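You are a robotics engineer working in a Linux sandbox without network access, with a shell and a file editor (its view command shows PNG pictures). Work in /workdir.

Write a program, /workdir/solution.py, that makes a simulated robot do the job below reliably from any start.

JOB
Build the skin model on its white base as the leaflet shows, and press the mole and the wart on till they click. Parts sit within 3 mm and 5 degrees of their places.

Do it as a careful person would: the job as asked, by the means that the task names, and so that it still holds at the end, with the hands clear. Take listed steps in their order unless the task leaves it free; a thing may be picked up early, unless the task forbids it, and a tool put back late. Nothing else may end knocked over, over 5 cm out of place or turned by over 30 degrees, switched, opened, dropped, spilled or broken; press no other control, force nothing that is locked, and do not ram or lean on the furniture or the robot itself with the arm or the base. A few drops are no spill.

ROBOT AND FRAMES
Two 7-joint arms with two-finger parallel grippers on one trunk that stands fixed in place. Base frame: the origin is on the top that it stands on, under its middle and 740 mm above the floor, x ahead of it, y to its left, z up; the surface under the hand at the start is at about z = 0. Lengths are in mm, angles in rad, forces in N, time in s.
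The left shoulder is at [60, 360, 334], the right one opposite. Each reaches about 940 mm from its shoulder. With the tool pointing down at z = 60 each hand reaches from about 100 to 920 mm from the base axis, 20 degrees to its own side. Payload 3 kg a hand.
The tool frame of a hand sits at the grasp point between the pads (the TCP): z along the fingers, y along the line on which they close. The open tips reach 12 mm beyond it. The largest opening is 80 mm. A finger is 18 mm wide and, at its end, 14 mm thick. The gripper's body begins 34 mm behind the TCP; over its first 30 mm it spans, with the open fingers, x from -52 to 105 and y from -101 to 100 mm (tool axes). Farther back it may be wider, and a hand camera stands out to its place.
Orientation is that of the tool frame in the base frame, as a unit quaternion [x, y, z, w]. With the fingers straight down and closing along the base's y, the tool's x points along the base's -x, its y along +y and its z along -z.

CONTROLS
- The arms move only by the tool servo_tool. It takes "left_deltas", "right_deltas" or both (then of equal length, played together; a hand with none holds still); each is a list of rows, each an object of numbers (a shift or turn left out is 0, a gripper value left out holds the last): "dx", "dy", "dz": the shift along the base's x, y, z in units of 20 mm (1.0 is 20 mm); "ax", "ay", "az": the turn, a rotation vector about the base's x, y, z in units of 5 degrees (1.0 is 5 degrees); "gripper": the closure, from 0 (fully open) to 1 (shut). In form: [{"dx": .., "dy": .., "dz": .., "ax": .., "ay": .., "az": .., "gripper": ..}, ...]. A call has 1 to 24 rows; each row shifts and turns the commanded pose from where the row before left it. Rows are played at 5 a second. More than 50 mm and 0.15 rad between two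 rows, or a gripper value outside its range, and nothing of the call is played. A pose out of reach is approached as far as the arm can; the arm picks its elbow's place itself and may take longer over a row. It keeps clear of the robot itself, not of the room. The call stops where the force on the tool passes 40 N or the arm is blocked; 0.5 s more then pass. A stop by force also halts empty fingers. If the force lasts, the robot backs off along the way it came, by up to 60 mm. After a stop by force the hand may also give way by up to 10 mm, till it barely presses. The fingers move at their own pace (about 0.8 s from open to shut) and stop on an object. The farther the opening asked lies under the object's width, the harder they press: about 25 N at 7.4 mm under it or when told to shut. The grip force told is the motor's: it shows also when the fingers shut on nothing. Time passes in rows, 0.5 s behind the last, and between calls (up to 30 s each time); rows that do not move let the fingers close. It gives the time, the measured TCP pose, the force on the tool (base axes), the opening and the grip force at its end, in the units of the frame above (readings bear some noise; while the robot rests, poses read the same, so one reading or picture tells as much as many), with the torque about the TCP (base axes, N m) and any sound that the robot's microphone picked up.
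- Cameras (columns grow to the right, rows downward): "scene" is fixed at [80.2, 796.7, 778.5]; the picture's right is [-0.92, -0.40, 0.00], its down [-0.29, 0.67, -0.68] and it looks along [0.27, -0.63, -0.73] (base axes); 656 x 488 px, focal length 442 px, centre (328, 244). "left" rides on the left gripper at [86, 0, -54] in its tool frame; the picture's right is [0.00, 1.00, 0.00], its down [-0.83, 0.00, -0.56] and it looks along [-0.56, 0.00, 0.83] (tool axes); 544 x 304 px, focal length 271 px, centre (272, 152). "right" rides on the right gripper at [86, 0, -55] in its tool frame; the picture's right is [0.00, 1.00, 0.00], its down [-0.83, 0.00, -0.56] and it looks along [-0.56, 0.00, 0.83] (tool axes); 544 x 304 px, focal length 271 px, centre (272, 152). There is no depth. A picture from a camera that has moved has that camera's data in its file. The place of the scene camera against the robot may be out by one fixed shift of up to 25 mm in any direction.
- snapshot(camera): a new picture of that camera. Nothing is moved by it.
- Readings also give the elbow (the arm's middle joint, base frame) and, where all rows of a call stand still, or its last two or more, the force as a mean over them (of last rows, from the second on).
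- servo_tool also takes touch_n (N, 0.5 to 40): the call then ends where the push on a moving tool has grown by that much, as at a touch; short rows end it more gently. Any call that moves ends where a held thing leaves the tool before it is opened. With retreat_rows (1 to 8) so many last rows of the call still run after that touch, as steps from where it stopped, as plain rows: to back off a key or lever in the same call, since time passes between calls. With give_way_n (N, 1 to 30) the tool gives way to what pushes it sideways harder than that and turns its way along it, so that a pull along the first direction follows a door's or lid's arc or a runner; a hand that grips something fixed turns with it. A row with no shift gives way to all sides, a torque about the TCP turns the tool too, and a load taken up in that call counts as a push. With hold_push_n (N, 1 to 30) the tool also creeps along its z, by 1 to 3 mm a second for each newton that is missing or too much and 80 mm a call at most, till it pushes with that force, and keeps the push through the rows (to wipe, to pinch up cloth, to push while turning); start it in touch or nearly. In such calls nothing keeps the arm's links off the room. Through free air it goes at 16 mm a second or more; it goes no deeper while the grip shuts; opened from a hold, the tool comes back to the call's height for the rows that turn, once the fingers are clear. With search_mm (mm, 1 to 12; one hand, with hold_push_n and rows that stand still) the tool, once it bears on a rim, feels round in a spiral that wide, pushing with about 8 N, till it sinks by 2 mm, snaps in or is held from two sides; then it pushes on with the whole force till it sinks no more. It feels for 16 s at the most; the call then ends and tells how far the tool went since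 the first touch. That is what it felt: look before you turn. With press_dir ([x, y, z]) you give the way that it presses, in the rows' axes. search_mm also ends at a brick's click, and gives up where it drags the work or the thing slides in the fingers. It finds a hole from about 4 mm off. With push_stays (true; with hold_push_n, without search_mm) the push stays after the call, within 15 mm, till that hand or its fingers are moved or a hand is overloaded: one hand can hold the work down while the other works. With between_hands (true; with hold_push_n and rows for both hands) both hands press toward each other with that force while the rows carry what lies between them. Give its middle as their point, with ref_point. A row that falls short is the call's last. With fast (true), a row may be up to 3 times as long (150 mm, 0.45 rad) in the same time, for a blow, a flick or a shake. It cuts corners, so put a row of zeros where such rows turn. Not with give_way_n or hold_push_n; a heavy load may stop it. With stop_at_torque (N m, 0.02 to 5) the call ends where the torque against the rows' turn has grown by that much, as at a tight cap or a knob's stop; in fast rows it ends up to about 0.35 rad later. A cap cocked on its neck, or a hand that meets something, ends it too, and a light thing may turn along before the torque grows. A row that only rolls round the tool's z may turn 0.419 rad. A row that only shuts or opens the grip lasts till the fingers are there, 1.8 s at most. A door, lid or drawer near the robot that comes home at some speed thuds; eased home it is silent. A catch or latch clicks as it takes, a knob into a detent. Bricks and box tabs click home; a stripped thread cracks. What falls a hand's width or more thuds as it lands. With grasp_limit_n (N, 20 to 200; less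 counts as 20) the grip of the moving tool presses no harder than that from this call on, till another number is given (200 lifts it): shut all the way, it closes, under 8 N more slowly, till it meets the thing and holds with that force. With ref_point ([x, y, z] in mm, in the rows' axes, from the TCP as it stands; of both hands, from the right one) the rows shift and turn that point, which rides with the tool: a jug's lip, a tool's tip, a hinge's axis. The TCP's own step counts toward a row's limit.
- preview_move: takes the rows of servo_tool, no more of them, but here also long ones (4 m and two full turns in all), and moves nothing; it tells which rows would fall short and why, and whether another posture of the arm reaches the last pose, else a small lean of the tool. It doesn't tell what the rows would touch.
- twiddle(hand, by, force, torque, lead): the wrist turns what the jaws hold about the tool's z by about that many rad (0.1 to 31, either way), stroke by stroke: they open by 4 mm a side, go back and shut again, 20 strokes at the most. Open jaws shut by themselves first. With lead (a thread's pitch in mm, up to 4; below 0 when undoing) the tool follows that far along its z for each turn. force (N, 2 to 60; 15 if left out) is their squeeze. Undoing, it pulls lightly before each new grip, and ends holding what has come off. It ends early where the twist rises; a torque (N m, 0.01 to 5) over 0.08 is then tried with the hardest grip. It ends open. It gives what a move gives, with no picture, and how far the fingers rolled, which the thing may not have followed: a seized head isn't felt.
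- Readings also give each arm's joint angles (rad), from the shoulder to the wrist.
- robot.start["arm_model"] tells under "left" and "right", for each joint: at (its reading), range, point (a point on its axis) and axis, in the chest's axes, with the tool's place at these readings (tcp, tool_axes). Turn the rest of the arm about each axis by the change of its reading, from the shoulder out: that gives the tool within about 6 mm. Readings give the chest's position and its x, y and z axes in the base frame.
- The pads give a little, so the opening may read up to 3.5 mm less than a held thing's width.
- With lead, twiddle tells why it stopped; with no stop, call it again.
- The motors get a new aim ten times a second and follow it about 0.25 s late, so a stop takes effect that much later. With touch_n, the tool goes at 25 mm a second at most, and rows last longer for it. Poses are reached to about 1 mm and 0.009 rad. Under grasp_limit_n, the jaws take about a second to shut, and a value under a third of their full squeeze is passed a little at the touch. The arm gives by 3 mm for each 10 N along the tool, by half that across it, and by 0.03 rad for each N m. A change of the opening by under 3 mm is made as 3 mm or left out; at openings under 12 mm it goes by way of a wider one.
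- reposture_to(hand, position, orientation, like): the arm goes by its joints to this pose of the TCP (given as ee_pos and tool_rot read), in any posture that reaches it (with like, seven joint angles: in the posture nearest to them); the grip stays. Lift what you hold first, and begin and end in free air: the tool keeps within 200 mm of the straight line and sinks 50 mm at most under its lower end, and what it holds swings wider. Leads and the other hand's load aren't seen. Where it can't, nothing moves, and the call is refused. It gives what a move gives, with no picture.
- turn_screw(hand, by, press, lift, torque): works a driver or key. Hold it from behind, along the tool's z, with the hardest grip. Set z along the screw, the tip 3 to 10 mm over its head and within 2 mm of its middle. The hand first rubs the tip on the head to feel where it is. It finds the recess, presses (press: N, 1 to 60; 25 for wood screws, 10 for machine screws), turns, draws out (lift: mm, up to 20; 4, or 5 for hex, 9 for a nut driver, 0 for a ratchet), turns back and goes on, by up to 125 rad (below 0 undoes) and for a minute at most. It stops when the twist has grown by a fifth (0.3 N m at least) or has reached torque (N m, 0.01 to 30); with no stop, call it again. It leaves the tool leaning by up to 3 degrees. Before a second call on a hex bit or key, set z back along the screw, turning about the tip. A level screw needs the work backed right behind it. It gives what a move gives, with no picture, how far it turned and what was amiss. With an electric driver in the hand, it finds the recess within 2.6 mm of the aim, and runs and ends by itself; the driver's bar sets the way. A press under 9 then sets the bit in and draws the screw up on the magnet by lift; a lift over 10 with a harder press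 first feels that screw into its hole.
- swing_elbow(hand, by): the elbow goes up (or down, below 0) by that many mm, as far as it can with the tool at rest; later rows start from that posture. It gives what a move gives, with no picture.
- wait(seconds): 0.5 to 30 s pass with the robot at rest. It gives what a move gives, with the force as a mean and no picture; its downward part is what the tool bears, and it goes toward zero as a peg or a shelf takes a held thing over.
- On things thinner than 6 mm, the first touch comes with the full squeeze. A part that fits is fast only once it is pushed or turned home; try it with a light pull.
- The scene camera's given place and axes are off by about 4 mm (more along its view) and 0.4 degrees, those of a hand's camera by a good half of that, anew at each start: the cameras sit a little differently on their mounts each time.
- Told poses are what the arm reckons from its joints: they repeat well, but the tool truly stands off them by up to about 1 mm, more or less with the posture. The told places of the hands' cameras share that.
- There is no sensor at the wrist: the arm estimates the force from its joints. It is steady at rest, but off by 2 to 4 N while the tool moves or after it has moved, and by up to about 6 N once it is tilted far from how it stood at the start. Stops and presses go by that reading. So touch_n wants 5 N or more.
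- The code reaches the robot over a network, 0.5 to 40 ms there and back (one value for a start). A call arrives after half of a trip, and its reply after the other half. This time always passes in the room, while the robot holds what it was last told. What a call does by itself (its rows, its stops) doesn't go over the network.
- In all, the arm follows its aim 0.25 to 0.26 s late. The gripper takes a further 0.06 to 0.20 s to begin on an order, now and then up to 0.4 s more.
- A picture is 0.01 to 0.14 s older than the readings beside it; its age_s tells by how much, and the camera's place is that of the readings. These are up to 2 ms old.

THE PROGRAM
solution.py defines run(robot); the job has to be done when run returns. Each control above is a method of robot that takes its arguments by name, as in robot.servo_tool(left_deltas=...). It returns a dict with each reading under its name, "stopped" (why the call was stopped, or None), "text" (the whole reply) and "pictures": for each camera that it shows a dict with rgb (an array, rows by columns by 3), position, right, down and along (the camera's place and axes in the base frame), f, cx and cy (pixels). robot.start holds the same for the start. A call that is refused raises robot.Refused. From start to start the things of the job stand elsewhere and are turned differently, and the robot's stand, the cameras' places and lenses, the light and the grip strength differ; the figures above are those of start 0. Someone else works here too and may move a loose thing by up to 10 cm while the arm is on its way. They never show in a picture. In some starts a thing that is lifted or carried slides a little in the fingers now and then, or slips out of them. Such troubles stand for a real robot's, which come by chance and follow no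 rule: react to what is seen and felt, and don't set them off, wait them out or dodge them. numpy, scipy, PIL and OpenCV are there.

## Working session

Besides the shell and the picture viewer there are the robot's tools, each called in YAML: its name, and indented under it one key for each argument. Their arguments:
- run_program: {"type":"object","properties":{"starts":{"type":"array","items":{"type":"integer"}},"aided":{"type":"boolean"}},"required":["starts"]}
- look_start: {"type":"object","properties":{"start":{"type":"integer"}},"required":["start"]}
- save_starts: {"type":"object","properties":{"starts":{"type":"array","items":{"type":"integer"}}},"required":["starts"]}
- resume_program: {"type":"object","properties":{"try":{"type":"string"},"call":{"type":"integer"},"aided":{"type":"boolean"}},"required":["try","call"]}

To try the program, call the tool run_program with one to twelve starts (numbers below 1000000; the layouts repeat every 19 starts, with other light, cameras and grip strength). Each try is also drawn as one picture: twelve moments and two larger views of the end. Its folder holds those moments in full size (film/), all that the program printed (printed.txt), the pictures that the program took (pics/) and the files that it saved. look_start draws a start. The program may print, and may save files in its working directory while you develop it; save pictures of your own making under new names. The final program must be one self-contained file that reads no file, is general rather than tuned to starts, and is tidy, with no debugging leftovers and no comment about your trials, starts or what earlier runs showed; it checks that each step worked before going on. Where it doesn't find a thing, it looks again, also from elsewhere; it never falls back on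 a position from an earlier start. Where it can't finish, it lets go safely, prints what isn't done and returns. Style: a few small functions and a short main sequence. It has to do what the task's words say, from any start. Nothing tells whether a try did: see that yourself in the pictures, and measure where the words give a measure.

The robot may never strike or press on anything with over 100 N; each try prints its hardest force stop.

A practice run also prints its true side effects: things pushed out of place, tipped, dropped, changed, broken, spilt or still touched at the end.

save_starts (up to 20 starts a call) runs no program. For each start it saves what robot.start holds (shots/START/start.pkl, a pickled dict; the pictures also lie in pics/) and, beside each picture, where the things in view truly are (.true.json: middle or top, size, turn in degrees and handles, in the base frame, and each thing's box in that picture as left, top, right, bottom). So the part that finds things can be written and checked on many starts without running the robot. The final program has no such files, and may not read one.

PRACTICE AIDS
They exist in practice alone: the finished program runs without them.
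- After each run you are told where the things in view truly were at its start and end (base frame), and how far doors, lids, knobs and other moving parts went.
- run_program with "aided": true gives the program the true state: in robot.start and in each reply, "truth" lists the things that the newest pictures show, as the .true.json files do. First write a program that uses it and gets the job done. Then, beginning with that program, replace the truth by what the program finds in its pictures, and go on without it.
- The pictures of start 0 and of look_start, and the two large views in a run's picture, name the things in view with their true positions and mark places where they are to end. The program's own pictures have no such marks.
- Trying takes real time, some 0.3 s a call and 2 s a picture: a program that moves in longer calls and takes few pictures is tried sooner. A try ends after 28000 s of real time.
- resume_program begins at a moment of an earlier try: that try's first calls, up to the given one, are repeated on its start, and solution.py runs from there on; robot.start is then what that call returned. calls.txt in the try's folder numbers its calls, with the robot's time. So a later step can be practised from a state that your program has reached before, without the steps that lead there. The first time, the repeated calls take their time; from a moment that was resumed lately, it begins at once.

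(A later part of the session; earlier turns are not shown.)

```bash
cd /workdir && sed -n 480,960p solution.py
```

```text
        return self.route(goal, attempt + 1)

    def travel(self, goal):
        if goal is not self.parked:
            self.other.park()
        way = self.route(goal)
        for start, end in zip(way, way[1:]):
            stops = np.linspace(start, end, 2 + int(np.abs(end - start)[:6].max() / 0.7))
            for here, there in zip(stops, stops[1:]):
                self.swing(here, there)

    def swing(self, start, end):
        """Goes by the joints, or along the same tool poses where the robot refuses that."""
        poses = self.forward(np.linspace(start, end, 24))[0]
        try:
            self.check(self.cell.call('reposture_to', hand=self.side, position=poses[-1, :3, 3].tolist(), like=end.tolist(),
                                      orientation=Rotation.from_matrix(poses[-1, :3, :3]).as_quat().tolist()))
        except self.cell.robot.Refused:
            for pose in poses[[5, 11, 17, 23]]:
                self.go(pose, 25)

    def check(self, reply):
        if reply['stopped']:
            raise Trouble(f"the {self.side} arm stopped: {reply['stopped']}")

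    def servo(self, rows, **options):
        return self.cell.call('servo_tool', **{f'{self.side}_deltas': rows}, **options)

    def shift(self, by, turn=(0, 0, 0), pace=12, **options):
        """Moves in a straight line, by pace mm a row. Returns the last reply."""
        count = 1 + int(max(norm(by) / pace, norm(turn) / 4))
        row = dict(zip(('dx', 'dy', 'dz', 'ax', 'ay', 'az'), (np.r_[np.divide(by, 20), np.divide(turn, 5)] / count).tolist()))
        for done in range(0, count, 24):
            reply = self.servo([row] * min(24, count - done), **options)
            if reply['stopped']:
                break
        return reply

    def go(self, target, pace=12):
        self.check(self.shift(*change(self.pose, target), pace))
        if norm(change(self.pose, target)[0]) > 6:
            raise Trouble(f'the {self.side} arm falls short')

    def settle(self, target):
        """Goes to the target as closely as the joints allow."""
        self.go(target)
        for _ in range(2):
            shift, turn = change(self.pose, target)
            if norm(shift[:2]) > 0.5 or norm(turn) > 0.4:
                self.check(self.shift(shift, turn))

    def sink(self, height, pace, touch=13):
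        """Feels its way straight down to a height; tells whether nothing was in the way."""
        for _ in range(6):
            before = self.pose[2, 3]
            if before < height + 0.8 or not self.shift((height - before) * Z, pace=pace, touch_n=touch)['stopped']:
                return True
            if self.pose[2, 3] > before - 0.5:
                break
        return False

    def rise(self, height):
        if height > self.pose[2, 3] + 1:
            self.check(self.shift((height - self.pose[2, 3]) * Z, pace=4))

    def leave(self, height):
        """Goes straight up to a height and then back along the fingers."""
        self.rise(height)
        self.check(self.shift(-55 * self.pose[:3, 2]))

    def fingers(self, gap):
        self.servo([{'gripper': float(np.clip(1 - gap / 80, 0, 1))}, {}])

    def pinches(self):
        """Shuts the fingers; tells whether something is between them."""
        self.fingers(0)
        return self.reading('finger_gap') > 2.5

    def look(self):
        return View(self, self.cell.call('snapshot', camera=self.side)['pictures'][self.side])

    def park(self):
        if np.abs(self.parked - self.joints).max() > 0.15:
            self.travel(self.parked)


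class Cell:
    """The robot, its latest readings and all that is known of the table."""

    def __init__(self, robot):
        self.robot, self.now = robot, dict(robot.start)
        self.arms = [Arm(self, 'left'), Arm(self, 'right')]
        self.storeys = the_storeys()
        self.parts = sum(self.storeys, [])
        for part in self.parts:
            part.grips, part.turning = ([grip for grip in grips if gaps_to(part, inv(grip.pose), hand_balls(grip.width + 7)[None]) > 1.5]
                                        for grips in (part.grips, part.turning))
        self.things = {thing.name: thing for thing in self.parts + the_fixtures()}
        self.floor = 0  # the hands stay above this height while the table is not known
        self.effort = 0  # how many random postures are tried beside the usual ones
        self.clicked = False
        self.random = np.random.default_rng(0)

    def room(self, spheres, elsewhere={}):
        """How far each batch of balls is from the table and all on it. elsewhere gives other poses for things, or None."""
        gaps = [(spheres[..., 2] - spheres[..., 3]).min(1), gaps_between(spheres, MAST)]
        for thing in self.things.values():
            pose = elsewhere.get(thing, thing.pose)
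            gaps += [] if pose is None else [gaps_to(thing, pose, spheres)]
        return np.min(gaps, 0)

    def boxes(self, but=None):
        return [(thing.pose @ at, half) for thing in self.things.values() if thing.pose is not None and thing is not but for at, half in thing.solids]

    def call(self, control, **arguments):
        reply = getattr(self.robot, control)(**arguments)
        self.now.update(reply)
        heard = str(reply.get('heard'))
        self.clicked = 'pop' not in heard and (self.clicked or 'snap' in heard or 'click' in heard)
        return reply


def lane(poses, rise, drops=0):
    """The tool poses on the way out from grips: straight up, then back along the fingers."""
    low, top = poses + np.multiply.outer(drops, frame(Z) - UPRIGHT), raised(poses, rise)
    return [low, (low + top) / 2, top, top @ frame(-55 * Z)]


# ---------------------------------------------------------------- seeing

# log(red / green), log(blue / green) and log brightness, each less the table's
COLOURS = [('table', 0, 0, -0.1), ('white', 0.17, -0.15, 0.1), ('beige', 0.23, -0.28, 0.1), ('black', 0.13, -0.1, -1.1),
           ('brown', 0.32, -0.16, -0.9), ('brown', 0.52, -0.36, -1.2), ('yellow', 0.36, -0.95, -0.1), ('yellow', 0.3, -0.62, 0.05),
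           ('orange', 0.52, -0.52, -0.2), ('pink', 0.56, -0.06, 0), ('pink', 0.68, -0.1, -0.7), ('purple', 0.42, 0.26, -0.35),
           ('teal', -0.5, -0.09, -0.4), ('red', 1.15, -0.16, -0.6), ('blue', -0.07, 0.4, -0.5)]
# how far a pose may be off: along x, y and z, and about them
FLAT, SEATED, ASKEW = (40, 40, 0, 0, 0, 30), (10, 10, 0.5, 1, 1, 10), (20, 20, 10, 8, 8, 20)
SLIDING, SWAYING = (0.1, 0.3, 0.5, 0, 0.3, 0), (0.1, 0.3, 0.7, 1, 1.2, 0)


def name_colours(image):
    """The name of each pixel's colour. The coolest of the widespread colours is the table's."""
    red, green, blue = np.log(cv2.GaussianBlur(image, (0, 0), 0.7) + 3).transpose(2, 0, 1)
    tints = np.dstack([red - green, blue - green, (red + green + blue) / 3])
    table = np.median(tints[np.abs(red - blue - np.percentile(red - blue, 12)) < 0.02], 0)
    for _ in range(2):
        table = np.median(tints[norm((tints - table)[..., :2], axis=2) < 0.08], 0)
    known = np.float32([colour[1:] for colour in COLOURS]) * (1, 1, 0.2)
    return np.array([colour[0] for colour in COLOURS])[((known ** 2).sum(1) - 2 * ((tints - table) * (1, 1, 0.2)) @ known.T).argmin(2)]


def hidden(eye, points, boxes):
    """Which points lie behind one of the boxes, seen from the eye. The boxes are taken low, so that what is flush in a pocket shows."""
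    poses = inv([at for at, _ in boxes])
    halves = np.array([half - (0.6, 0.6, min(4, max(2.8, half[2] / 5.5))) for _, half in boxes])[:, None]
    start = apply(poses, eye[None])
    ends = (np.array([-halves, halves]) - start) / (apply(poses, points) - start + 1e-9)
    return (np.maximum(ends.min(0).max(2), 0) < np.minimum(ends.max(0).min(2), 1)).any(0)


class View:
    """A picture from a hand's camera."""

    def __init__(self, arm, picture):
        self.arm, self.told = arm, camera_pose(picture)
        self.focal, self.centre = picture['f'], np.array([picture['cx'], picture['cy']]) - 0.5
        self.image = cv2.GaussianBlur(np.float32(picture['rgb']), (0, 0), 0.7)
        self.colours, self.masks = name_colours(self.image), {}
        half, tools = arm.reading('finger_gap') / 2, (arm.pose, arm.pose @ frame(turn=180 * Z))
        self.fingers = [solid((-12, half + inner, top), (12, half + outer, tip), tool)
                        for inner, outer, top, tip in ((-0.6, 17, -14, 14), (5, 34, -50, -2)) for tool in tools]

    @property
    def pose(self):
        return self.told @ self.arm.mount

    def mask(self, colours):
        if colours not in self.masks:
            self.masks[colours] = cv2.GaussianBlur(np.float32(np.isin(self.colours, colours.split())), (0, 0), 0.7)
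        return self.masks[colours]

    def pixels(self, points):
        local = apply(inv(self.pose), points)
        return self.centre + self.focal * local[..., :2] / np.maximum(local[..., 2:], 1)

    def at_height(self, pixel, height):
        ray = self.pose[:3, :3] @ np.r_[pixel - self.centre, self.focal]
        return self.pose[:3, 3] + np.multiply.outer(height - self.pose[2, 3], ray) / min(ray[2], -1)

    def shows(self, points, thing=None):
        """Which points are in the picture, with no finger and no other thing before them."""
        shown = (np.abs(self.pixels(points) - self.centre) < self.centre - 3).all(1)
        shown[shown] = ~hidden(self.pose[:3, 3], points[shown], self.fingers + self.arm.cell.boxes(but=thing))
        return shown

    def outline(self, thing, pose, edges, rim_only=False):
        """The edge samples that should show: their points, and steps of one pixel that lead outward across them."""
        points, along, *faces = moved(pose, edges).swapaxes(0, 1)
        sight = unit(self.pose[:3, 3] - points)
        least, most = np.sort((faces * sight).sum(2), 0)
        smooth, across = ~along.any(1), np.cross(along, sight)
        sharp = (norm(across, axis=1) > 0.3) & ((least * most < 0) | (least > 0.15) & (not rim_only))
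        across = np.where(smooth[:, None], faces[0], unit(across) * np.copysign(1, (across * sum(faces)).sum(1, keepdims=True)))
        keep = sharp | smooth & (np.abs(least) < 0.1) & (np.abs(edges[:, 2]).max(1) < 1)
        keep[keep] = self.shows(points[keep], thing)
        points, across = points[keep], across[keep]
        return points, across / norm(self.pixels(points + across) - self.pixels(points), axis=1, keepdims=True)

    def profiles(self, image, points, steps, offsets):
        """The image's values along the steps, at these offsets from the points."""
        pixels = np.float32(self.pixels(points[:, None] + steps[:, None] * np.array(offsets)[:, None]))
        values = cv2.remap(image, pixels, None, cv2.INTER_LINEAR, borderMode=cv2.BORDER_REPLICATE) if len(points) else pixels[..., 0]
        return np.atleast_3d(values)

    def measure(self, points, steps, reach, colours=None):
        """By how many steps each edge lies off, and how clear it is. With colours, the edge is where those end."""
        offsets = np.arange(-reach - 1, reach + 1.1, 0.5)
        values = self.profiles(self.mask(colours) if colours else self.image, points, steps, offsets)
        drop, offsets = values[:, :-4] - values[:, 4:], offsets[2:-2]
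        strength = np.maximum(drop[..., 0], 0) * 2 if colours else norm(drop, axis=2) / 25
        best = (strength * np.exp(-(offsets / reach) ** 2)).argmax(1)
        peak = strength ** 4 * (np.abs(offsets - offsets[best, None]) < 1.6) + 1e-12
        return peak @ offsets / peak.sum(1), np.minimum(strength[np.arange(len(best)), best], 1)


def camera_pose(picture):
    turn = Rotation.from_matrix(np.transpose([picture['right'], picture['down'], picture['along']]))
    return frame(picture['position'], turn.as_rotvec(degrees=True))


def middle(thing, pose):
    return apply(pose, thing.shape[:, 0]).mean(0)


def rates(axes, points, steps):
    """By how many steps the points move as the axes shift by a mm or turn by a degree."""
    arms, steps = apply(inv(axes), points), steps @ axes[:3, :3] / (steps ** 2).sum(1, keepdims=True)
    return np.c_[steps, np.radians(np.cross(arms, steps))]


def fit(views, thing, pose, reaches, by_colour=False, freedom=FLAT, axes=None, mount=(0,) * 6):
    """Moves a pose, along and about the axes, till the thing's edges lie on the pictures'. With mount, the camera's seat moves too."""
    axes, scale, total = frame(middle(thing, pose)) if axes is None else axes, np.r_[freedom, mount], np.zeros(12)
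    edges = thing.shape if by_colour or thing.marks is None else np.vstack([thing.shape, thing.marks])
    for reach in reaches:
        rows = []
        for view in views:
            points, steps = view.outline(thing, pose, edges, by_colour)
            offsets, clear = view.measure(points, steps, reach, by_colour and thing.colours)
            rows.append(np.c_[rates(axes, points, steps), -rates(view.pose, points, steps), offsets, clear ** 2 * 100 / (len(points) + 50)])
        rows, step = np.vstack(rows), np.zeros(12)
        slopes, offsets = rows[:, :12] * scale, rows[:, 12]
        for tolerance in np.array([1, 0.5, 0.25, 0.15]) * reach:
            weighted = slopes.T * rows[:, 13] / (1 + ((offsets - slopes @ step) / tolerance) ** 2)
            step = np.linalg.solve(weighted @ slopes + np.eye(12), weighted @ offsets - total)
        total += step
        shift, turn, camera_shift, camera_turn = (step * scale).reshape(4, 3)
        pose = axes @ frame(shift, turn) @ inv(axes) @ pose
        views[0].arm.mount = views[0].arm.mount @ frame(camera_shift, camera_turn)
    return pose


def filling(view, thing, pose, colours):
    """How much each point of the thing's near side has one of these colours, and the share of that side that is in sight."""
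    points, along, normals, _ = moved(pose, thing.shape).swapaxes(0, 1)
    points = points[~along.any(1) & ((unit(view.pose[:3, 3] - points) * normals).sum(1) > 0.4)]
    shown = view.shows(points, thing)
    return view.profiles(view.mask(colours), points[shown], 0 * points[shown], [0]).ravel(), shown.sum() / max(1, len(shown))


def likeness(views, thing, pose):
    """The share of the thing's outline at which its colour ends, less where little has that colour within; and how much of it the views show."""
    rims = []
    for view in views:
        points, steps = view.outline(thing, pose, thing.shape, True)
        own, table = (view.profiles(view.mask(colours), points, steps, (-2.5, -1, 1.5, 3))[..., 0] for colours in (thing.colours, 'table'))
        rims.append((own[:, :2].max(1) - own[:, 2:].min(1) > 0.4) | (table[:, 2:].max(1) - table[:, :2].min(1) > 0.6))
    fills, seen = zip(*(filling(view, thing, pose, thing.colours) for view in views))
    rims, fills = np.concatenate(rims), np.concatenate(fills)
    return (rims.mean() * min(1, fills.mean() / 0.6), sum(seen)) if len(rims) and len(fills) else (0, 0)


def sharpness(view, thing, pose):
    """The share of the thing's outline that lies on an edge in the picture."""
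    offsets, clear = view.measure(*view.outline(thing, pose, thing.shape, True), 2)
    return np.minimum(2 * clear, np.abs(offsets) < 1.3).sum() / max(1, len(clear))


def marked(view, thing, pose):
    """How much speaks for the thing's marks and its relief being where this pose puts them."""
    evidence = 0 if thing.marks is None else (view.measure(*view.outline(thing, pose, thing.marks), 1.5)[1] - 0.6).sum()
    if thing.relief is not None:
        points = apply(pose, thing.relief)
        points = points[view.shows(points, thing) & ~hidden(view.pose[:3, 3], points, [(pose @ thing.solids[0][0], thing.solids[0][1])])]
        evidence += 2 * (0.5 - view.profiles(view.mask(thing.colours + ' table'), points, 0 * points, [0])).sum()
    return evidence


def refine(views, thing, pose, freedom, axes=None):
    return fit(views, thing, fit(views, thing, pose, (12, 6, 3), True, freedom, axes), (3, 2, 1.5), False, freedom, axes)


def shown_at(views, thing, pose, unseen=False):
    """Whether each view that has this pose in sight shows the thing there: by its whole outline, or by much of it with no table within."""
    verdicts = []
    for view in views:
        (table, seen), sharp = filling(view, thing, pose, 'table'), sharpness(view, thing, pose)
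        if seen > 0.2:
            verdicts.append(sharp > 0.8 or table.mean() < 0.15 and max(likeness([view], thing, pose)[0], sharp) > 0.4)
    return min(verdicts, default=unseen)


# ---------------------------------------------------------------- choosing arms and grips

Option = namedtuple('Option', 'cost grip posture')  # the posture is that from which the hand goes in
Way = namedtuple('Way', 'cost arm grip spread start target end drop final')  # start and end are the postures over the two ends
TO_LEAVE = 8  # by how much the fingers open beyond the part's width to let it go; to take it, by the way's spread


def over_base(cell, part, pose):
    x, y, _ = np.abs(apply(inv(cell.things['base'].pose), middle(part, pose)[None])[0])
    return x < 105 and y < 50


def headroom(cell, part, pose):
    """How far the part has to go straight up to come free from this pose."""
    return part.travel + max(0, (part.place - pose)[2, 3]) if over_base(cell, part, pose) else part.lift


def options(arm, part, grips, pose, rise, spread, drops=0):
    """For each kind of grip, the best one that the arm can reach on the part at this pose; the cheapest kinds first."""
    tools, hands = pose @ np.array([grip.pose for grip in grips]), np.array([hand_balls(grip.width + spread) for grip in grips])
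    poses, shut = lane(tools, rise, drops), np.array([hand_balls(grip.width) for grip in grips])
    postures, costs = arm.reach(poses, hands, {part: pose})
    costs, best = np.where(arm.cell.room(placed(poses[0], shut), {part: None}) > 0, costs + [grip.cost / 2 for grip in grips], np.inf), {}
    for i in np.argsort(costs)[:np.isfinite(costs).sum()]:
        best.setdefault(grips[i].kind, Option(costs[i], grips[i], postures[i]))
    return best


def free_spots(cell, part, stance):
    """Poses in which the part could have this stance on the table, clear of everything."""
    stance = frame(-middle(part, stance) * (1, 1, 0)) @ stance
    spots = np.array([frame((x, y, 0), yaw * Z) for x, y, yaw in grid(range(250, 551, 50), range(-450, 451, 50), range(0, 360, 45))])
    outline = np.c_[apply(stance, part.hull)[::3, :2], np.full((len(part.hull[::3]), 2), (45, 40))]
    spots = spots[cell.room(placed(spots, outline), {part: None}) > 1]
    return spots[np.argsort(norm(spots[:, :2, 3] - (part.pose[:2, 3] + (400, 0)) / 2, axis=1) + cell.random.uniform(0, 300, len(spots)))[:100]] @ stance


def free_holes(cell, part):
    """Poses in which a hair could stand: turned any way, in its follicle or on the rest."""
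    base, rest = cell.things['base'].pose, cell.things['rest'].pose
    seats = [base @ part.place] + [rest @ seat for seat in part.seats if rest is not None]
    free = [seat for seat in seats if cell.room(placed(seat[None], balls(1, [0], [0], [50])), {part: None}) > 0]
    return np.array([seat @ frame(turn=yaw * Z) for seat in free for yaw in range(0, 360, 15)])


def clear_of_table(pose, grips):
    """The grips in which the hand stays above the table with the part at this pose, the cheapest first."""
    hands = placed(pose @ np.reshape([grip.pose for grip in grips], (-1, 4, 4)), hand_balls(40))
    return sorted((grip for grip, hand in zip(grips, hands) if (hand[:, 2] - hand[:, 3]).min() > 1), key=lambda grip: grip.cost)


def stages(cell, part):
    """Sets of poses in which the part could be set down on its way, the best first. With each, the grips that lead on to a better one."""
    sets = [free_holes(cell, part)] if part.stances[0][2, 2] < 0.5 else []
    sets += [free_spots(cell, part, stance) for stance in part.stances if stance[2, 2] > part.pose[2, 2] - 0.5]
    better = []
    for spots in filter(len, sets):
        yield spots, clear_of_table(spots[0], better)
        better = better + clear_of_table(spots[0], part.grips + part.turning * is_flat(part, spots[0]))


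def stage_costs(arm, part, spots, choices, spread, in_holes=False):
    """For each spot, the best of the first few options: its cost, the option and its posture."""
    choices = list(choices)[:600 // len(spots)]
    tools = (spots[:, None] @ np.array([choice.grip.pose for choice in choices])).reshape(-1, 4, 4)
    hands = np.tile([hand_balls(choice.grip.width + spread) for choice in choices], (len(spots), 1, 1))
    postures, costs = arm.reach(lane(tools, part.lift, [choice.grip.drop * in_holes for choice in choices] * len(spots)), hands, {part: None})
    costs = costs.reshape(len(spots), -1) + [choice.cost for choice in choices]
    best = costs.argmin(1)
    return costs.min(1), [choices[i] for i in best], postures.reshape(len(spots), -1, 7)[np.arange(len(spots)), best]


def relays(part, ups, onwards, spread, spots):
    """Ways to set the part down at one of the spots, such that an arm can take it on from there by one of its onward options."""
    grips = {grip.kind: grip for grip in clear_of_table(spots[0], part.grips + part.turning)[::-1]}
    downs = {arm: [up._replace(grip=grips[kind]) for kind, up in ups[arm].items() if kind in grips] for arm in ups}
    if any(downs.values()) and any(onwards.values()):
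        onward = np.min([stage_costs(arm, part, spots, choices, 18)[0] for arm, choices in onwards.items() if choices], 0)
        in_holes = not is_flat(part, spots[0])
        for arm in (arm for arm in downs if downs[arm]):
            costs, best, postures = stage_costs(arm, part, raised(spots, 1), downs[arm], TO_LEAVE, in_holes)
            i = np.argmin(costs + onward)
            up, down = ups[arm][best[i].grip.kind], best[i].grip
            target = spots[i] @ down.pose @ inv(up.grip.pose)
            yield Way(costs[i] + onward[i], arm, up.grip, spread, up.posture, target, postures[i], down.drop * in_holes, False)


def ways(cell, part, spread):
    grips, drops = part.grips + part.turning * part.upset, [grip.drop for grip in part.grips]
    ups = {arm: options(arm, part, grips, part.pose, headroom(cell, part, part.pose), spread) for arm in cell.arms}
    homes = {arm: options(arm, part, part.grips, arm.base @ part.place, part.travel, TO_LEAVE, drops) for arm in cell.arms}
    found = [Way(up.cost + home.cost, arm, up.grip, spread, up.posture,
                 arm.base @ part.place @ home.grip.pose @ inv(up.grip.pose), home.posture, up.grip.drop, True)
             for arm in cell.arms for kind, up in ups[arm].items() if (home := homes[arm].get(kind))]
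    for spots, turning in [] if any(way.cost < 9 for way in found) else stages(cell, part):
        onwards = {arm: [Option(0, grip, None) for grip in turning] or homes[arm].values() for arm in cell.arms}
        found += [way for way in relays(part, ups, onwards, spread, spots) if way.cost < np.inf]
        if found:
            break
    return found


def choose(cell, part):
    """The best way to bring the part to its place, or at least nearer to it; None where no grip reaches it."""
    for cell.effort, spread in (0, 18), (25, 18), (25, 7):
        found = ways(cell, part, spread)
        cell.effort = 0
        if found:
            return min(found, key=lambda way: way.cost)
    return None


def openings(cell, part):
    """Shifts by which the part can slide, those that lead most into the open first."""
    body, centre, found = dots(apply(part.pose, part.shape[::3, 0]) + 3 * Z), middle(part, part.pose) * (1, 1, 0), []
    for heading, length in grid(range(0, 360, 15), (50, 110)):
        shift = length * frame(turn=heading * Z)[:3, 0]
        if cell.room(body + dots(np.linspace(0.1 * shift, shift, 10))[:, None], {part: None}).min() > 0:
            space = cell.room(dots(centre + shift + np.outer((45, 120), Z))[:, None], {part: None}).sum()
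            found.append((space - norm(centre + shift - 400 * X) / 4 + cell.random.uniform(0, 15), shift))
    return [shift for _, shift in sorted(found, key=lambda entry: -entry[0])]


def best_reach(cell, part, poses, gap, extra=0):
    """Of the ways through these poses, the arm, last posture and index of the cheapest; None where none is clear."""
    postures, costs = zip(*(arm.reach(poses, hand_balls(gap), {part: None}) for arm in cell.arms))
    side, best = np.unravel_index(np.add(costs, extra).argmin(), np.shape(costs))
    return (cell.arms[side], postures[side][best], best) if costs[side][best] < np.inf else None


def choose_drag(cell, part):
    """An arm, its posture and the tool pose with which the shut fingers can draw the part along by its top, and the shift."""
    points, along, normals, _ = moved(part.pose, part.shape).swapaxes(0, 1)
    tops = cell.random.permutation(points[~along.any(1) & (normals[:, 2] > 0.9)])[:12]
    tools = np.array([touching(aimed(top, heading, tilt), top) for top in tops for heading, tilt in grid(range(0, 360, 15), (0, 20, 40))])
    for shift in openings(cell, part)[:12] if len(tops) else []:
        poses = [*lane(frame(shift) @ tools, 25)[::-1], frame(shift / 2) @ tools, *lane(tools, 25)]
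        off_centre = norm(tools[:, :2, 3] - points.mean(0)[:2] - shift[:2] / 5, axis=1)
        if found := best_reach(cell, part, poses, 0, off_centre / 15 + 8 * tools[:, 2, 2]):
            arm, posture, best = found
            return arm, posture, tools[best], shift
    raise Trouble(f'no hand gets at the {part.name}')


# ---------------------------------------------------------------- finding things

def viewpoints(arm, point, distance, thing=None):
    """Postures from which the camera has the point in sight, with their costs and headings."""
    headings, tilts, extra = grid(np.arange(0, 360, 30) + arm.cell.random.uniform(0, 30), (-15, 0, 20, 45), (0, 70, 140)).T
    tools = np.array([aimed(point, heading, tilt) @ frame(-arm.lens[:3, 3] - (distance + more) * arm.lens[:3, 2])
                      for heading, tilt, more in zip(headings, tilts, extra)])
    postures, costs = arm.reach([tools], arm.outline(), need=12)
    costs += extra / 35 + np.abs(tilts - (-15 if thing and (thing.upset or thing.foot) else 10)) / 30  # a lean shows best from low down
    return postures, costs + 6 * hidden(point, (tools @ arm.lens)[:, :3, 3], arm.cell.boxes(but=thing)), headings


def look_round(arms, point, distance, count, thing=None):
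    """Views of the point from several sides, by the arm that gets there best."""
    options = {arm: viewpoints(arm, point, distance, thing) for arm in arms}
    arm = min(arms, key=lambda arm: np.minimum(np.sort(options[arm][1])[:6], 20).sum())
    (postures, costs, headings), views = options[arm], []
    for _ in range(count + 4):
        best = costs.argmin()
        if len(views) == count or costs[best] == np.inf:
            break
        nearness, costs[best] = np.cos(np.radians(headings - headings[best])), np.inf
        costs += np.where(nearness > 0, 4, 1) * nearness ** 2
        with suppress(Trouble):
            arm.travel(postures[best])
```

```bash
cd /workdir && sed -n 960,1417p solution.py
```

```text
            arm.travel(postures[best])
            views.append(arm.look())
    return views


def spun(thing, pose):
    """The pose at each of the turns on the spot that look different."""
    centre = pose[:3, 3] if abs(pose[2, 2]) > 0.9 else middle(thing, pose)
    alike_all_round = thing.axis is not None and abs(pose[2, :3] @ thing.axis) > 0.9
    return [pose] if alike_all_round else [frame(centre, yaw * Z) @ frame(-centre) @ pose for yaw in range(0, 360, 30)]


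def patches(view, thing):
    """The area and a middle pixel of each patch of the thing's colour. Unless it is upset, only of those with the table round them."""
    mask = cv2.morphologyEx(np.uint8(view.mask(thing.colours) > 0.5), cv2.MORPH_OPEN, np.ones((3, 3)))
    count, labels, stats, centres = cv2.connectedComponentsWithStats(mask)
    around = (cv2.dilate(np.uint16(labels), np.ones((15, 15))) * (1 - mask)).ravel()
    free = (np.bincount(around, view.mask('table').ravel() - 0.25, count) > 0) | (thing.name == 'tub') | thing.upset
    return [(stats[i, 4], centres[i]) for i in range(1, count) if free[i] and stats[i, 4] > 25]


def agreed_point(views, view, pixel, thing):
    """The point on a pixel's ray at which the other views show the thing's colour most."""
    points = view.at_height(pixel, np.arange(3, 130, 2))
    votes = sum(other.profiles(cv2.GaussianBlur(other.mask(thing.colours), (0, 0), 3), points, 0 * points, [0]).ravel() * other.shows(points, thing)
                for other in views if other is not view)
    return np.average(points, 0, (votes + 1e-3) ** 8 * np.ones(len(points)))


def resting_points(cell, view, pixel, thing, height):
    """The points on a pixel's ray that lie at this height above the table, or, if the thing is upset, above a flat top."""
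    yield view.at_height(pixel, height)
    for at, half in cell.boxes(but=thing) if thing.upset else []:
        point = view.at_height(pixel, at[2, 3] + half[2] + height)
        if at[2, 2] > 0.999 and (np.abs(apply(inv(at), point[None])[0]) < half + 5)[:2].all():
            yield point


def on_patches(cell, views, view, thing):
    """Poses that put the thing on a patch of its colour and of about its size: flat on something, or, if it is upset, askew as well."""
    for area, pixel in patches(view, thing):
        askew = [frame(agreed_point(views, view, pixel, thing), (2, 2, 0))] if thing.upset else []
        for stance in thing.stances if thing.upset else thing.stances[:1]:
            inner = middle(thing, stance)
            for at in [frame(point) for point in resting_points(cell, view, pixel, thing, inner[2])] + askew:
                pose, (x, y, _) = at @ frame(-inner) @ stance, at[:3, 3]
                full = cv2.contourArea(cv2.convexHull(np.float32(view.pixels(apply(pose, thing.shape[::5, 0])))))
                if 0.2 * full < area < 2 * full and -50 < x < 800 and abs(y) < 900 and view.shows(at[None, :3, 3], thing)[0]:
                    yield from spun(thing, pose)


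def has_room(cell, thing, pose):
    """Whether the thing's core is clear of other things and of the arms' stands."""
    core = placed(pose[None], dots(0.4 * thing.hull.mean(0) + 0.6 * thing.hull))
    return cell.room(core, {thing: None}) > 0 and all(gaps_between(core, arm.stand) > -20 for arm in cell.arms)


def guesses(cell, views, thing):
    """Poses to start from: in its seats, or else stuck above its goal or lying free."""
    if thing.name == 'leaflet':
        return [frame((x, y, 0), -90 * Z) for x, y in grid((560, 630, 700), range(-400, 401, 100))]
    rest = cell.things['rest'].pose
    seats = [] if rest is None else [pose for seat in thing.seats for pose in spun(thing, rest @ seat)]
    if seats and not thing.upset:
        return seats
    stuck = [] if thing.goal is None else [raised(thing.goal, height) for height in (0, 7, 14, 21)]
    return seats + stuck + [pose for view in views for pose in on_patches(cell, views, view, thing) if has_room(cell, thing, pose)]


def is_flat(thing, pose):
    """Whether the pose has the tilt of one of the thing's stances."""
    heights = np.sort(apply(np.array([pose, *thing.stances]), thing.shape[:, 0])[..., 2])
    return thing.name == 'leaflet' or bool(np.ptp(heights[1:] - heights[0], axis=1).min() < 0.3)


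def leeway(thing, pose):
    if is_flat(thing, pose) and (thing.upset or apply(pose, thing.hull)[:, 2].min() < 3):
        return FLAT
    return ASKEW if thing.upset else SEATED


def distinct(thing, poses):
    """The poses without those that are much like an earlier one."""
    kept = {True: [], False: []}
    for pose in poses:
        group = kept[is_flat(thing, pose)]
        if not any(norm(pose[:3, 3] - old[:3, 3]) < 6 and np.abs(pose - old)[:3, :3].max() < 0.2 for old in group):
            group.append(pose)
    return kept[True] + kept[False]


def merit(views, thing, pose):
    details = np.mean([sharpness(view, thing, pose) + marked(view, thing, pose) / 100 for view in views])
    adrift = abs(views[0].arm.cell.room(dots(apply(pose, thing.shape[:, 0]))[None], {thing: None})[0])  # sunk in the table, or in mid-air
    return details + likeness(views, thing, pose)[0] + 0.1 * is_flat(thing, pose) - 0.05 * min(adrift, 4) * thing.upset


def best_pose(cell, views, thing, starts, enough):
    """Of the poses that the starts lead to, that in which the views show the thing best; None if none is good enough."""
    twins = [middle(twin, twin.pose) for twin in cell.parts if twin is not thing and twin.colours == thing.colours and twin.pose is not None]
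    found = []
    for start in distinct(thing, starts):
        near = [view for view in views if view.shows(apply(start, thing.shape[::7, 0]), thing).mean() > 0.05]
        if near:
            pose = fit(near, thing, start, (50, 25, 12, 6, 3) if thing.name == 'leaflet' else (10, 5, 3), True, leeway(thing, start))
            if all(norm(middle(thing, pose) - twin) > 15 for twin in twins):
                share, seen = likeness(near, thing, pose)
                found.append((share * seen / (seen + 0.3), pose))
    found.sort(key=lambda entry: -entry[0])
    good = [pose for score, pose in found if score > max(enough, found[0][0] - (0.4 if thing.upset else 0.2))]
    rivals = [refine(views, thing, pose, leeway(thing, pose)) for pose in distinct(thing, good)]
    return max(rivals, key=lambda pose: merit(views, thing, pose), default=None)


def find(cell, views, thing, enough=0.5):
    return best_pose(cell, views, thing, guesses(cell, views, thing), enough)


def calibrate(views, base):
    """Finds how the camera sits on the hand, and where that hand has the base."""
    pose = fit(views, base, base.pose, (12, 8, 5), True, mount=(3, 3, 3, 0.5, 0.5, 0.5))
    return fit(views, base, pose, (4, 3, 2, 2), freedom=(40, 40, 0.5, 0.1, 0.1, 30), mount=(3, 3, 3, 0.5, 0.5, 0.5))


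# ---------------------------------------------------------------- keeping track of the table

LOOKOUTS = ((160, 580, 0), (500, 560, 0), (700, 480, 90), (470, 130, 0), (200, 130, 0))


def overview(cell):
    return [view for arm in cell.arms for x, y, z in LOOKOUTS for view in look_round([arm], np.array([x, y * arm.outward, z]), 470, 1)]


def find_all(cell, views, things, rounds=3):
    """Finds the things, with a new round of views while one is missing."""
    for attempt in range(rounds):
        if attempt and any(thing.pose is None for thing in things):
            views += overview(cell)
        for thing in things:
            thing.pose = find(cell, views, thing) if thing.pose is None else thing.pose


def gauge(arm, base):
    """Has the arm measure the base and its own camera. Returns the views."""
    views = []
    for _ in range(3):
        views += look_round([arm], base.pose[:3, 3] + 30 * Z, 260, 5, base)
        arm.mount = UPRIGHT
        arm.base = calibrate(views, base) if views else None
        if views and likeness(views, base, arm.base)[0] > 0.6:
            return views
    raise Trouble(f'the {arm.side} camera does not show the base')


def survey(cell):
    leaflet, tub, base, rest = (cell.things[name] for name in ('leaflet', 'tub', 'base', 'rest'))
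    for arm in cell.arms:
        x, y, z = arm.pose[:3, 3]
        arm.go(aimed((min(x, 440), y, max(z, 310)), 0), 30)
    cell.floor = 280
    views = overview(cell)
    find_all(cell, views, [leaflet, base])
    if base.pose is None or leaflet.pose is None:
        raise Trouble('the base or the leaflet is not to be seen')
    cell.floor = 150
    for arm in cell.arms[::-1]:
        views += gauge(arm, base)
        base.pose = arm.base
    find_all(cell, views, [tub, rest], 2)
    if rest.pose is not None:
        views += look_round(cell.arms, rest.pose[:3, 3] + 30 * Z, 280, 2, rest)
        rest.pose = best_pose(cell, views, rest, spun(rest, rest.pose), 0)
    find_all(cell, views, cell.parts)
    cell.floor = 0


def notice(cell, views):
    """Follows the loose things that someone has moved."""
    for thing in [cell.things['rest']] + cell.parts:
        if thing.goal is None and thing.pose is not None and not thing.upset and not shown_at(views, thing, thing.pose):
            pose = find(cell, views, thing, 0.7)
            if pose is not None and norm(pose[:3, 3] - thing.pose[:3, 3]) < 140:
                thing.pose = pose


def inspect(cell, part):
    """Measures the part's pose in close views; tells whether it is there."""
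    part.near = middle(part, part.pose)
    views = look_round(cell.arms, part.near, 150 + 0.6 * np.ptp(part.hull, axis=0).max(), 4 if part.upset or part.foot else 2, part)
    notice(cell, views)
    starts = spun(part, part.pose) if part.goal is None else [part.pose] + [part.goal @ frame(slide * Y) for slide in part.slides]
    pose = best_pose(cell, views, part, starts + (guesses(cell, views, part) if part.upset else []), 0.35)
    part.pose = part.pose if pose is None else pose
    return pose is not None and len(views) > 1 and norm(middle(part, pose) - part.near) < 50 and shown_at(views, part, pose)


def locate(cell, part):
    """Makes sure where the part is. Where it isn't as thought, looks for it near by and then everywhere."""
    for attempt in range(5):
        part.upset |= attempt > (0 if part.seats else 1)
        if attempt or part.pose is None:
            views = overview(cell) if attempt > 2 or part.near is None else look_round(cell.arms, part.near, 330, 3, part)
            notice(cell, views)
            pose = find(cell, views, part)
            part.pose = part.pose if pose is None else pose
        if part.pose is not None and inspect(cell, part):
            return
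    raise Lost(f'the {part.name} is not to be found')


def confirm(arm, part):
    """The part's pose by a picture from where the hand is."""
    views = [arm.look()]
    pose = fit(views, part, part.pose, (6, 3, 2), freedom=(1, 1, 0, 0, 0, 1))
    if not shown_at(views, part, pose, unseen=True) or np.abs(apply(pose - part.pose, part.hull)).max() > 6:
        raise Trouble(f'the {part.name} has moved')
    return pose


def seen_hold(view, thing, hold, freedom):
    """The pose in the tool frame, near this hold, in which the view shows the thing."""
    tool = view.arm.pose
    return inv(tool) @ refine([view], thing, tool @ hold, freedom, frame(tool[:3, 3], np.degrees(np.arctan2(-tool[0, 1], tool[1, 1])) * Z))


def check_hold(arm):
    """Makes sure that the part is in the fingers, and allows for how it has slid since it was taken."""
    if arm.reading('finger_gap') < 2.5:
        raise Trouble(f'the {arm.load.name} is not in the fingers')
    view = arm.look()
    foot_row, tip_row = view.pixels(apply(arm.pose, np.array([arm.hold[:3, 3], 12 * Z])))[:, 1]
    if arm.load.foot and foot_row < tip_row - 18:
        arm.hold = seen_hold(view, arm.load.foot, arm.hold, SWAYING)
    else:
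        arm.hold = seen_hold(view, arm.load, arm.first_hold, SLIDING) @ inv(arm.first_seen) @ arm.first_hold


# ---------------------------------------------------------------- handling the parts

NUDGES = ((0, 0), (0, 0), (1.5, 0), (-1.5, 0), (0, 1.5), (0, -1.5), (2, 2), (-2, -2), (2, -2), (-2, 2))


def grasp(way, part):
    arm, grip, before = way.arm, way.grip, inv(way.arm.pose) @ part.pose
    if not arm.pinches() or arm.reading('finger_gap') > grip.width + 3:
        arm.fingers(grip.width + way.spread)
        raise Trouble(f'the fingers missed the {part.name}')
    arm.hold = arm.first_hold = frame((before - inv(grip.pose))[:3, 3] * (1, 0, 1)) @ inv(grip.pose)
    arm.load, part.pose = part, None
    arm.first_seen = seen_hold(arm.look(), part, arm.hold, SLIDING)


def pick(way, part):
    arm, rise = way.arm, headroom(way.arm.cell, part, part.pose)
    arm.fingers(way.grip.width + way.spread)
    arm.travel(way.start)
    part.pose = confirm(arm, part)
    height = (part.pose @ way.grip.pose)[2, 3]
    try:
        arm.go(raised(part.pose @ way.grip.pose, rise))
        part.pose = confirm(arm, part)
        arm.settle(raised(part.pose @ way.grip.pose, rise))
        if not (arm.sink(height + 8, 3) and arm.sink(height, 1.5)):
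            raise Trouble(f'something is in the way to the {part.name}')
        confirm(arm, part)
        arm.way_back = way._replace(target=part.pose, end=way.start, drop=0, final=False)
        grasp(way, part)
    finally:
        arm.leave(height + rise)


def lower(arm, seat, top, beyond):
    """Feels its way down from top to a little beyond the seat; tells whether it got there."""
    for height, pace in (max(top - 12, seat + 4), 1), (seat + 4, 2.5), (seat - beyond, 0.5):
        if not arm.sink(height, pace):
            break
    return arm.pose[2, 3] < seat + 3.5


def bear_down(arm, force, depth):
    """Goes down by single mm till it clicks, or till the force or the depth is reached."""
    for _ in range(depth):
        if not arm.cell.clicked and arm.reading('force')[2] < force:
            arm.check(arm.shift(-Z, pace=0.5))


def press(arm):
    """Presses down till it clicks, as hard as a push fit may take, and eases off again."""
    bear_down(arm, 31, 14)
    arm.check(arm.shift(0.3 * max(0, arm.reading('force')[2]) * Z, pace=2))


def press_with_tips(arm, cap):
    apex = apply(cap.pose, cap.shape[:, 0])[:, 2].max() * Z + cap.pose[:3, 3] * (1, 1, 0)
    tool = touching(arm.pose, apex)
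    arm.rise(tool[2, 3] + 8)
    arm.fingers(0)
    arm.settle(raised(tool, 8))
    arm.sink(tool[2, 3] - 3, 0.5, 8)
    press(arm)
    arm.rise(tool[2, 3] + 8)


def insert(way, part):
    """Brings the held part down to its target, a little to one side where it catches."""
    arm, drop, rise = way.arm, way.drop, headroom(way.arm.cell, part, way.target)
    beyond = -2 if way.final and part.clicks else 1.5 * (not drop)
    on_table = not way.final and is_flat(part, way.target)
    for x, y in NUDGES:
        arm.go(raised(way.target, rise) @ inv(arm.hold) @ frame(-25 * Z))
        check_hold(arm)
        tool = frame((x, y, 0)) @ way.target @ inv(arm.hold)
        arm.settle(raised(tool, rise))
        if lower(arm, tool[2, 3] + drop, tool[2, 3] + rise, beyond) or on_table:
            return tool[2, 3] + rise
        arm.rise(tool[2, 3] + rise)
    arm.leave(0)
    raise Trouble(f'the {part.name} does not go in')


def put(way, part):
    arm, cell = way.arm, way.arm.cell
    part.goal = way.target if way.final else None
    arm.travel(way.end)
    cell.clicked = False
    top = insert(way, part)
    if way.final and part.clicks:
        press(arm)
    arm.fingers(way.grip.width + TO_LEAVE)
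    arm.load, part.pose, part.upset = None, way.target, part.upset and not way.final
    if way.final and part.clicks and not cell.clicked:
        arm.rise(top)
        press_with_tips(arm, part)
    arm.leave(top)


def drag(cell, part):
    """Draws a part that no grip reaches into the open, with the shut fingers on top of it."""
    arm, posture, tool, shift = choose_drag(cell, part)
    cell.clicked = False
    arm.fingers(0)
    arm.travel(posture)
    arm.settle(raised(tool, 25))
    arm.sink(tool[2, 3] + 3, 1.5)
    bear_down(arm, 9, 9)
    start, part.upset = arm.pose, True
    arm.shift(shift, pace=4, touch_n=18)
    part.pose = frame(change(start, arm.pose)[0] * (1, 1, 0)) @ part.pose
    arm.leave(tool[2, 3] + 25)


def in_groove(part):
    """Whether it is a vessel whose ends lie on the line through its goal."""
    if part.goal is None or not any(part.slides):
        return False
    ends = apply(inv(part.goal) @ part.pose, np.outer((-25, 25), Y))
    return norm(ends[:, ::2], axis=1).max() < 4.5 and abs(ends[:, 1].mean()) < max(part.slides)


def square_up(cell, part):
    """Shuts the fingers on the ends of a vessel in its groove, till it is flush with the fat. Tells whether a hand got there."""
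    home = cell.things['base'].pose @ part.place
    tools = home @ np.array([aimed(8 * Z, heading, tilt) for heading, tilt in grid((0, 180), TILTS)])
    astride = frame(change(home, part.pose)[0] * (0.5, 0.5, 0)) @ tools
    if found := best_reach(cell, part, [tools, *lane(astride, part.travel)], 80, 8 * tools[:, 2, 2]):
        arm, posture, best = found
        arm.fingers(80)
        arm.travel(posture)
        arm.settle(raised(astride[best], part.travel))
        if arm.sink(tools[best, 2, 3], 1.5):
            arm.go(tools[best], 2)
            arm.fingers(0)
            arm.fingers(70)
        arm.leave(tools[best, 2, 3] + part.travel)
    return bool(found)


def let_go(arm):
    """Frees the hand: takes what it still holds back to where it came from, or else sets it down gently."""
    part = arm.load
    with suppress(Trouble):
        if part and arm.pinches():
            put(arm.way_back, part)
    with suppress(Trouble):
        if arm.load:
            height = arm.pose[2, 3]
            arm.load, part.near, part.upset = None, arm.pose[:3, 3] * (1, 1, 0), True
            if arm.pinches():
                arm.sink(0, 1.5)
                arm.fingers(arm.way_back.grip.width + TO_LEAVE)
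                arm.leave(height)
            arm.rise(150)


def in_place(part, slack):
    """Whether the part was seen at its goal. The angles are known less well than the place, and are given some slack."""
    if part.goal is None or part.clicks:
        return False
    shift, turn = change(part.goal, part.pose)
    if part.axis is not None:
        turn = np.degrees(np.cross(part.goal[:3, :3] @ part.axis, part.pose[:3, :3] @ part.axis))
    slid = any(part.slides) and abs(shift @ part.goal[:3, 1]) > 1.2 + slack
    near = norm(shift[:2]) < 3 and -5 < shift[2] < 3 and not slid
    return near and (norm(turn) < 3.4 + slack if part.foot else norm(turn[:2]) < 5 + slack and abs(turn[2]) < 10)


def install(cell, part, beneath=()):
    """Looks where the part is and moves it on, till it is seen in its place. After a fall, checks what it will cover."""
    for attempt in range(14):
        try:
            locate(cell, part)
            if in_place(part, 0.5 + attempt / 10):
                part.pose = part.pose if part.foot else part.goal  # only a hair has more play than the camera's error
                return
            if beneath and part.upset and not over_base(cell, part, part.pose):
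                check(cell, beneath)
            if in_groove(part) and square_up(cell, part):
                continue
            way = choose(cell, part)
            if way is None or way.cost > 15 and attempt % 2:
                drag(cell, part)
                continue
            pick(way, part)
            put(way, part)
            if way.final and part.clicks and cell.clicked:
                return
        except Trouble as trouble:
            for arm in cell.arms:
                arm.setbacks += [arm.pose] * ('left the tool' not in str(trouble))
                let_go(arm)
            if isinstance(trouble, Lost):
                raise
            print(f'Once more, as {trouble}.')
    raise Trouble(f'the {part.name} could not be put in its place')


def check(cell, parts):
    """Looks again at parts that are in place but loose, and sets right what has been knocked."""
    for part in parts:
        if not part.clicks:
            install(cell, part)


def run(robot):
    cell = Cell(robot)
    to_do, beneath = list(cell.parts), []
    try:
        survey(cell)
        for storey in cell.storeys:
            for part in storey:
                install(cell, part, beneath)
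                to_do.remove(part)
            check(cell, storey[:-1])
            beneath = storey if len(storey) > 1 else []
        for arm in cell.arms:
            arm.park()
    except (Trouble, robot.Refused) as trouble:
        print(f"Stopped, as {trouble}. Not done: {', '.join(part.name for part in to_do) or 'the last check'}.")
```

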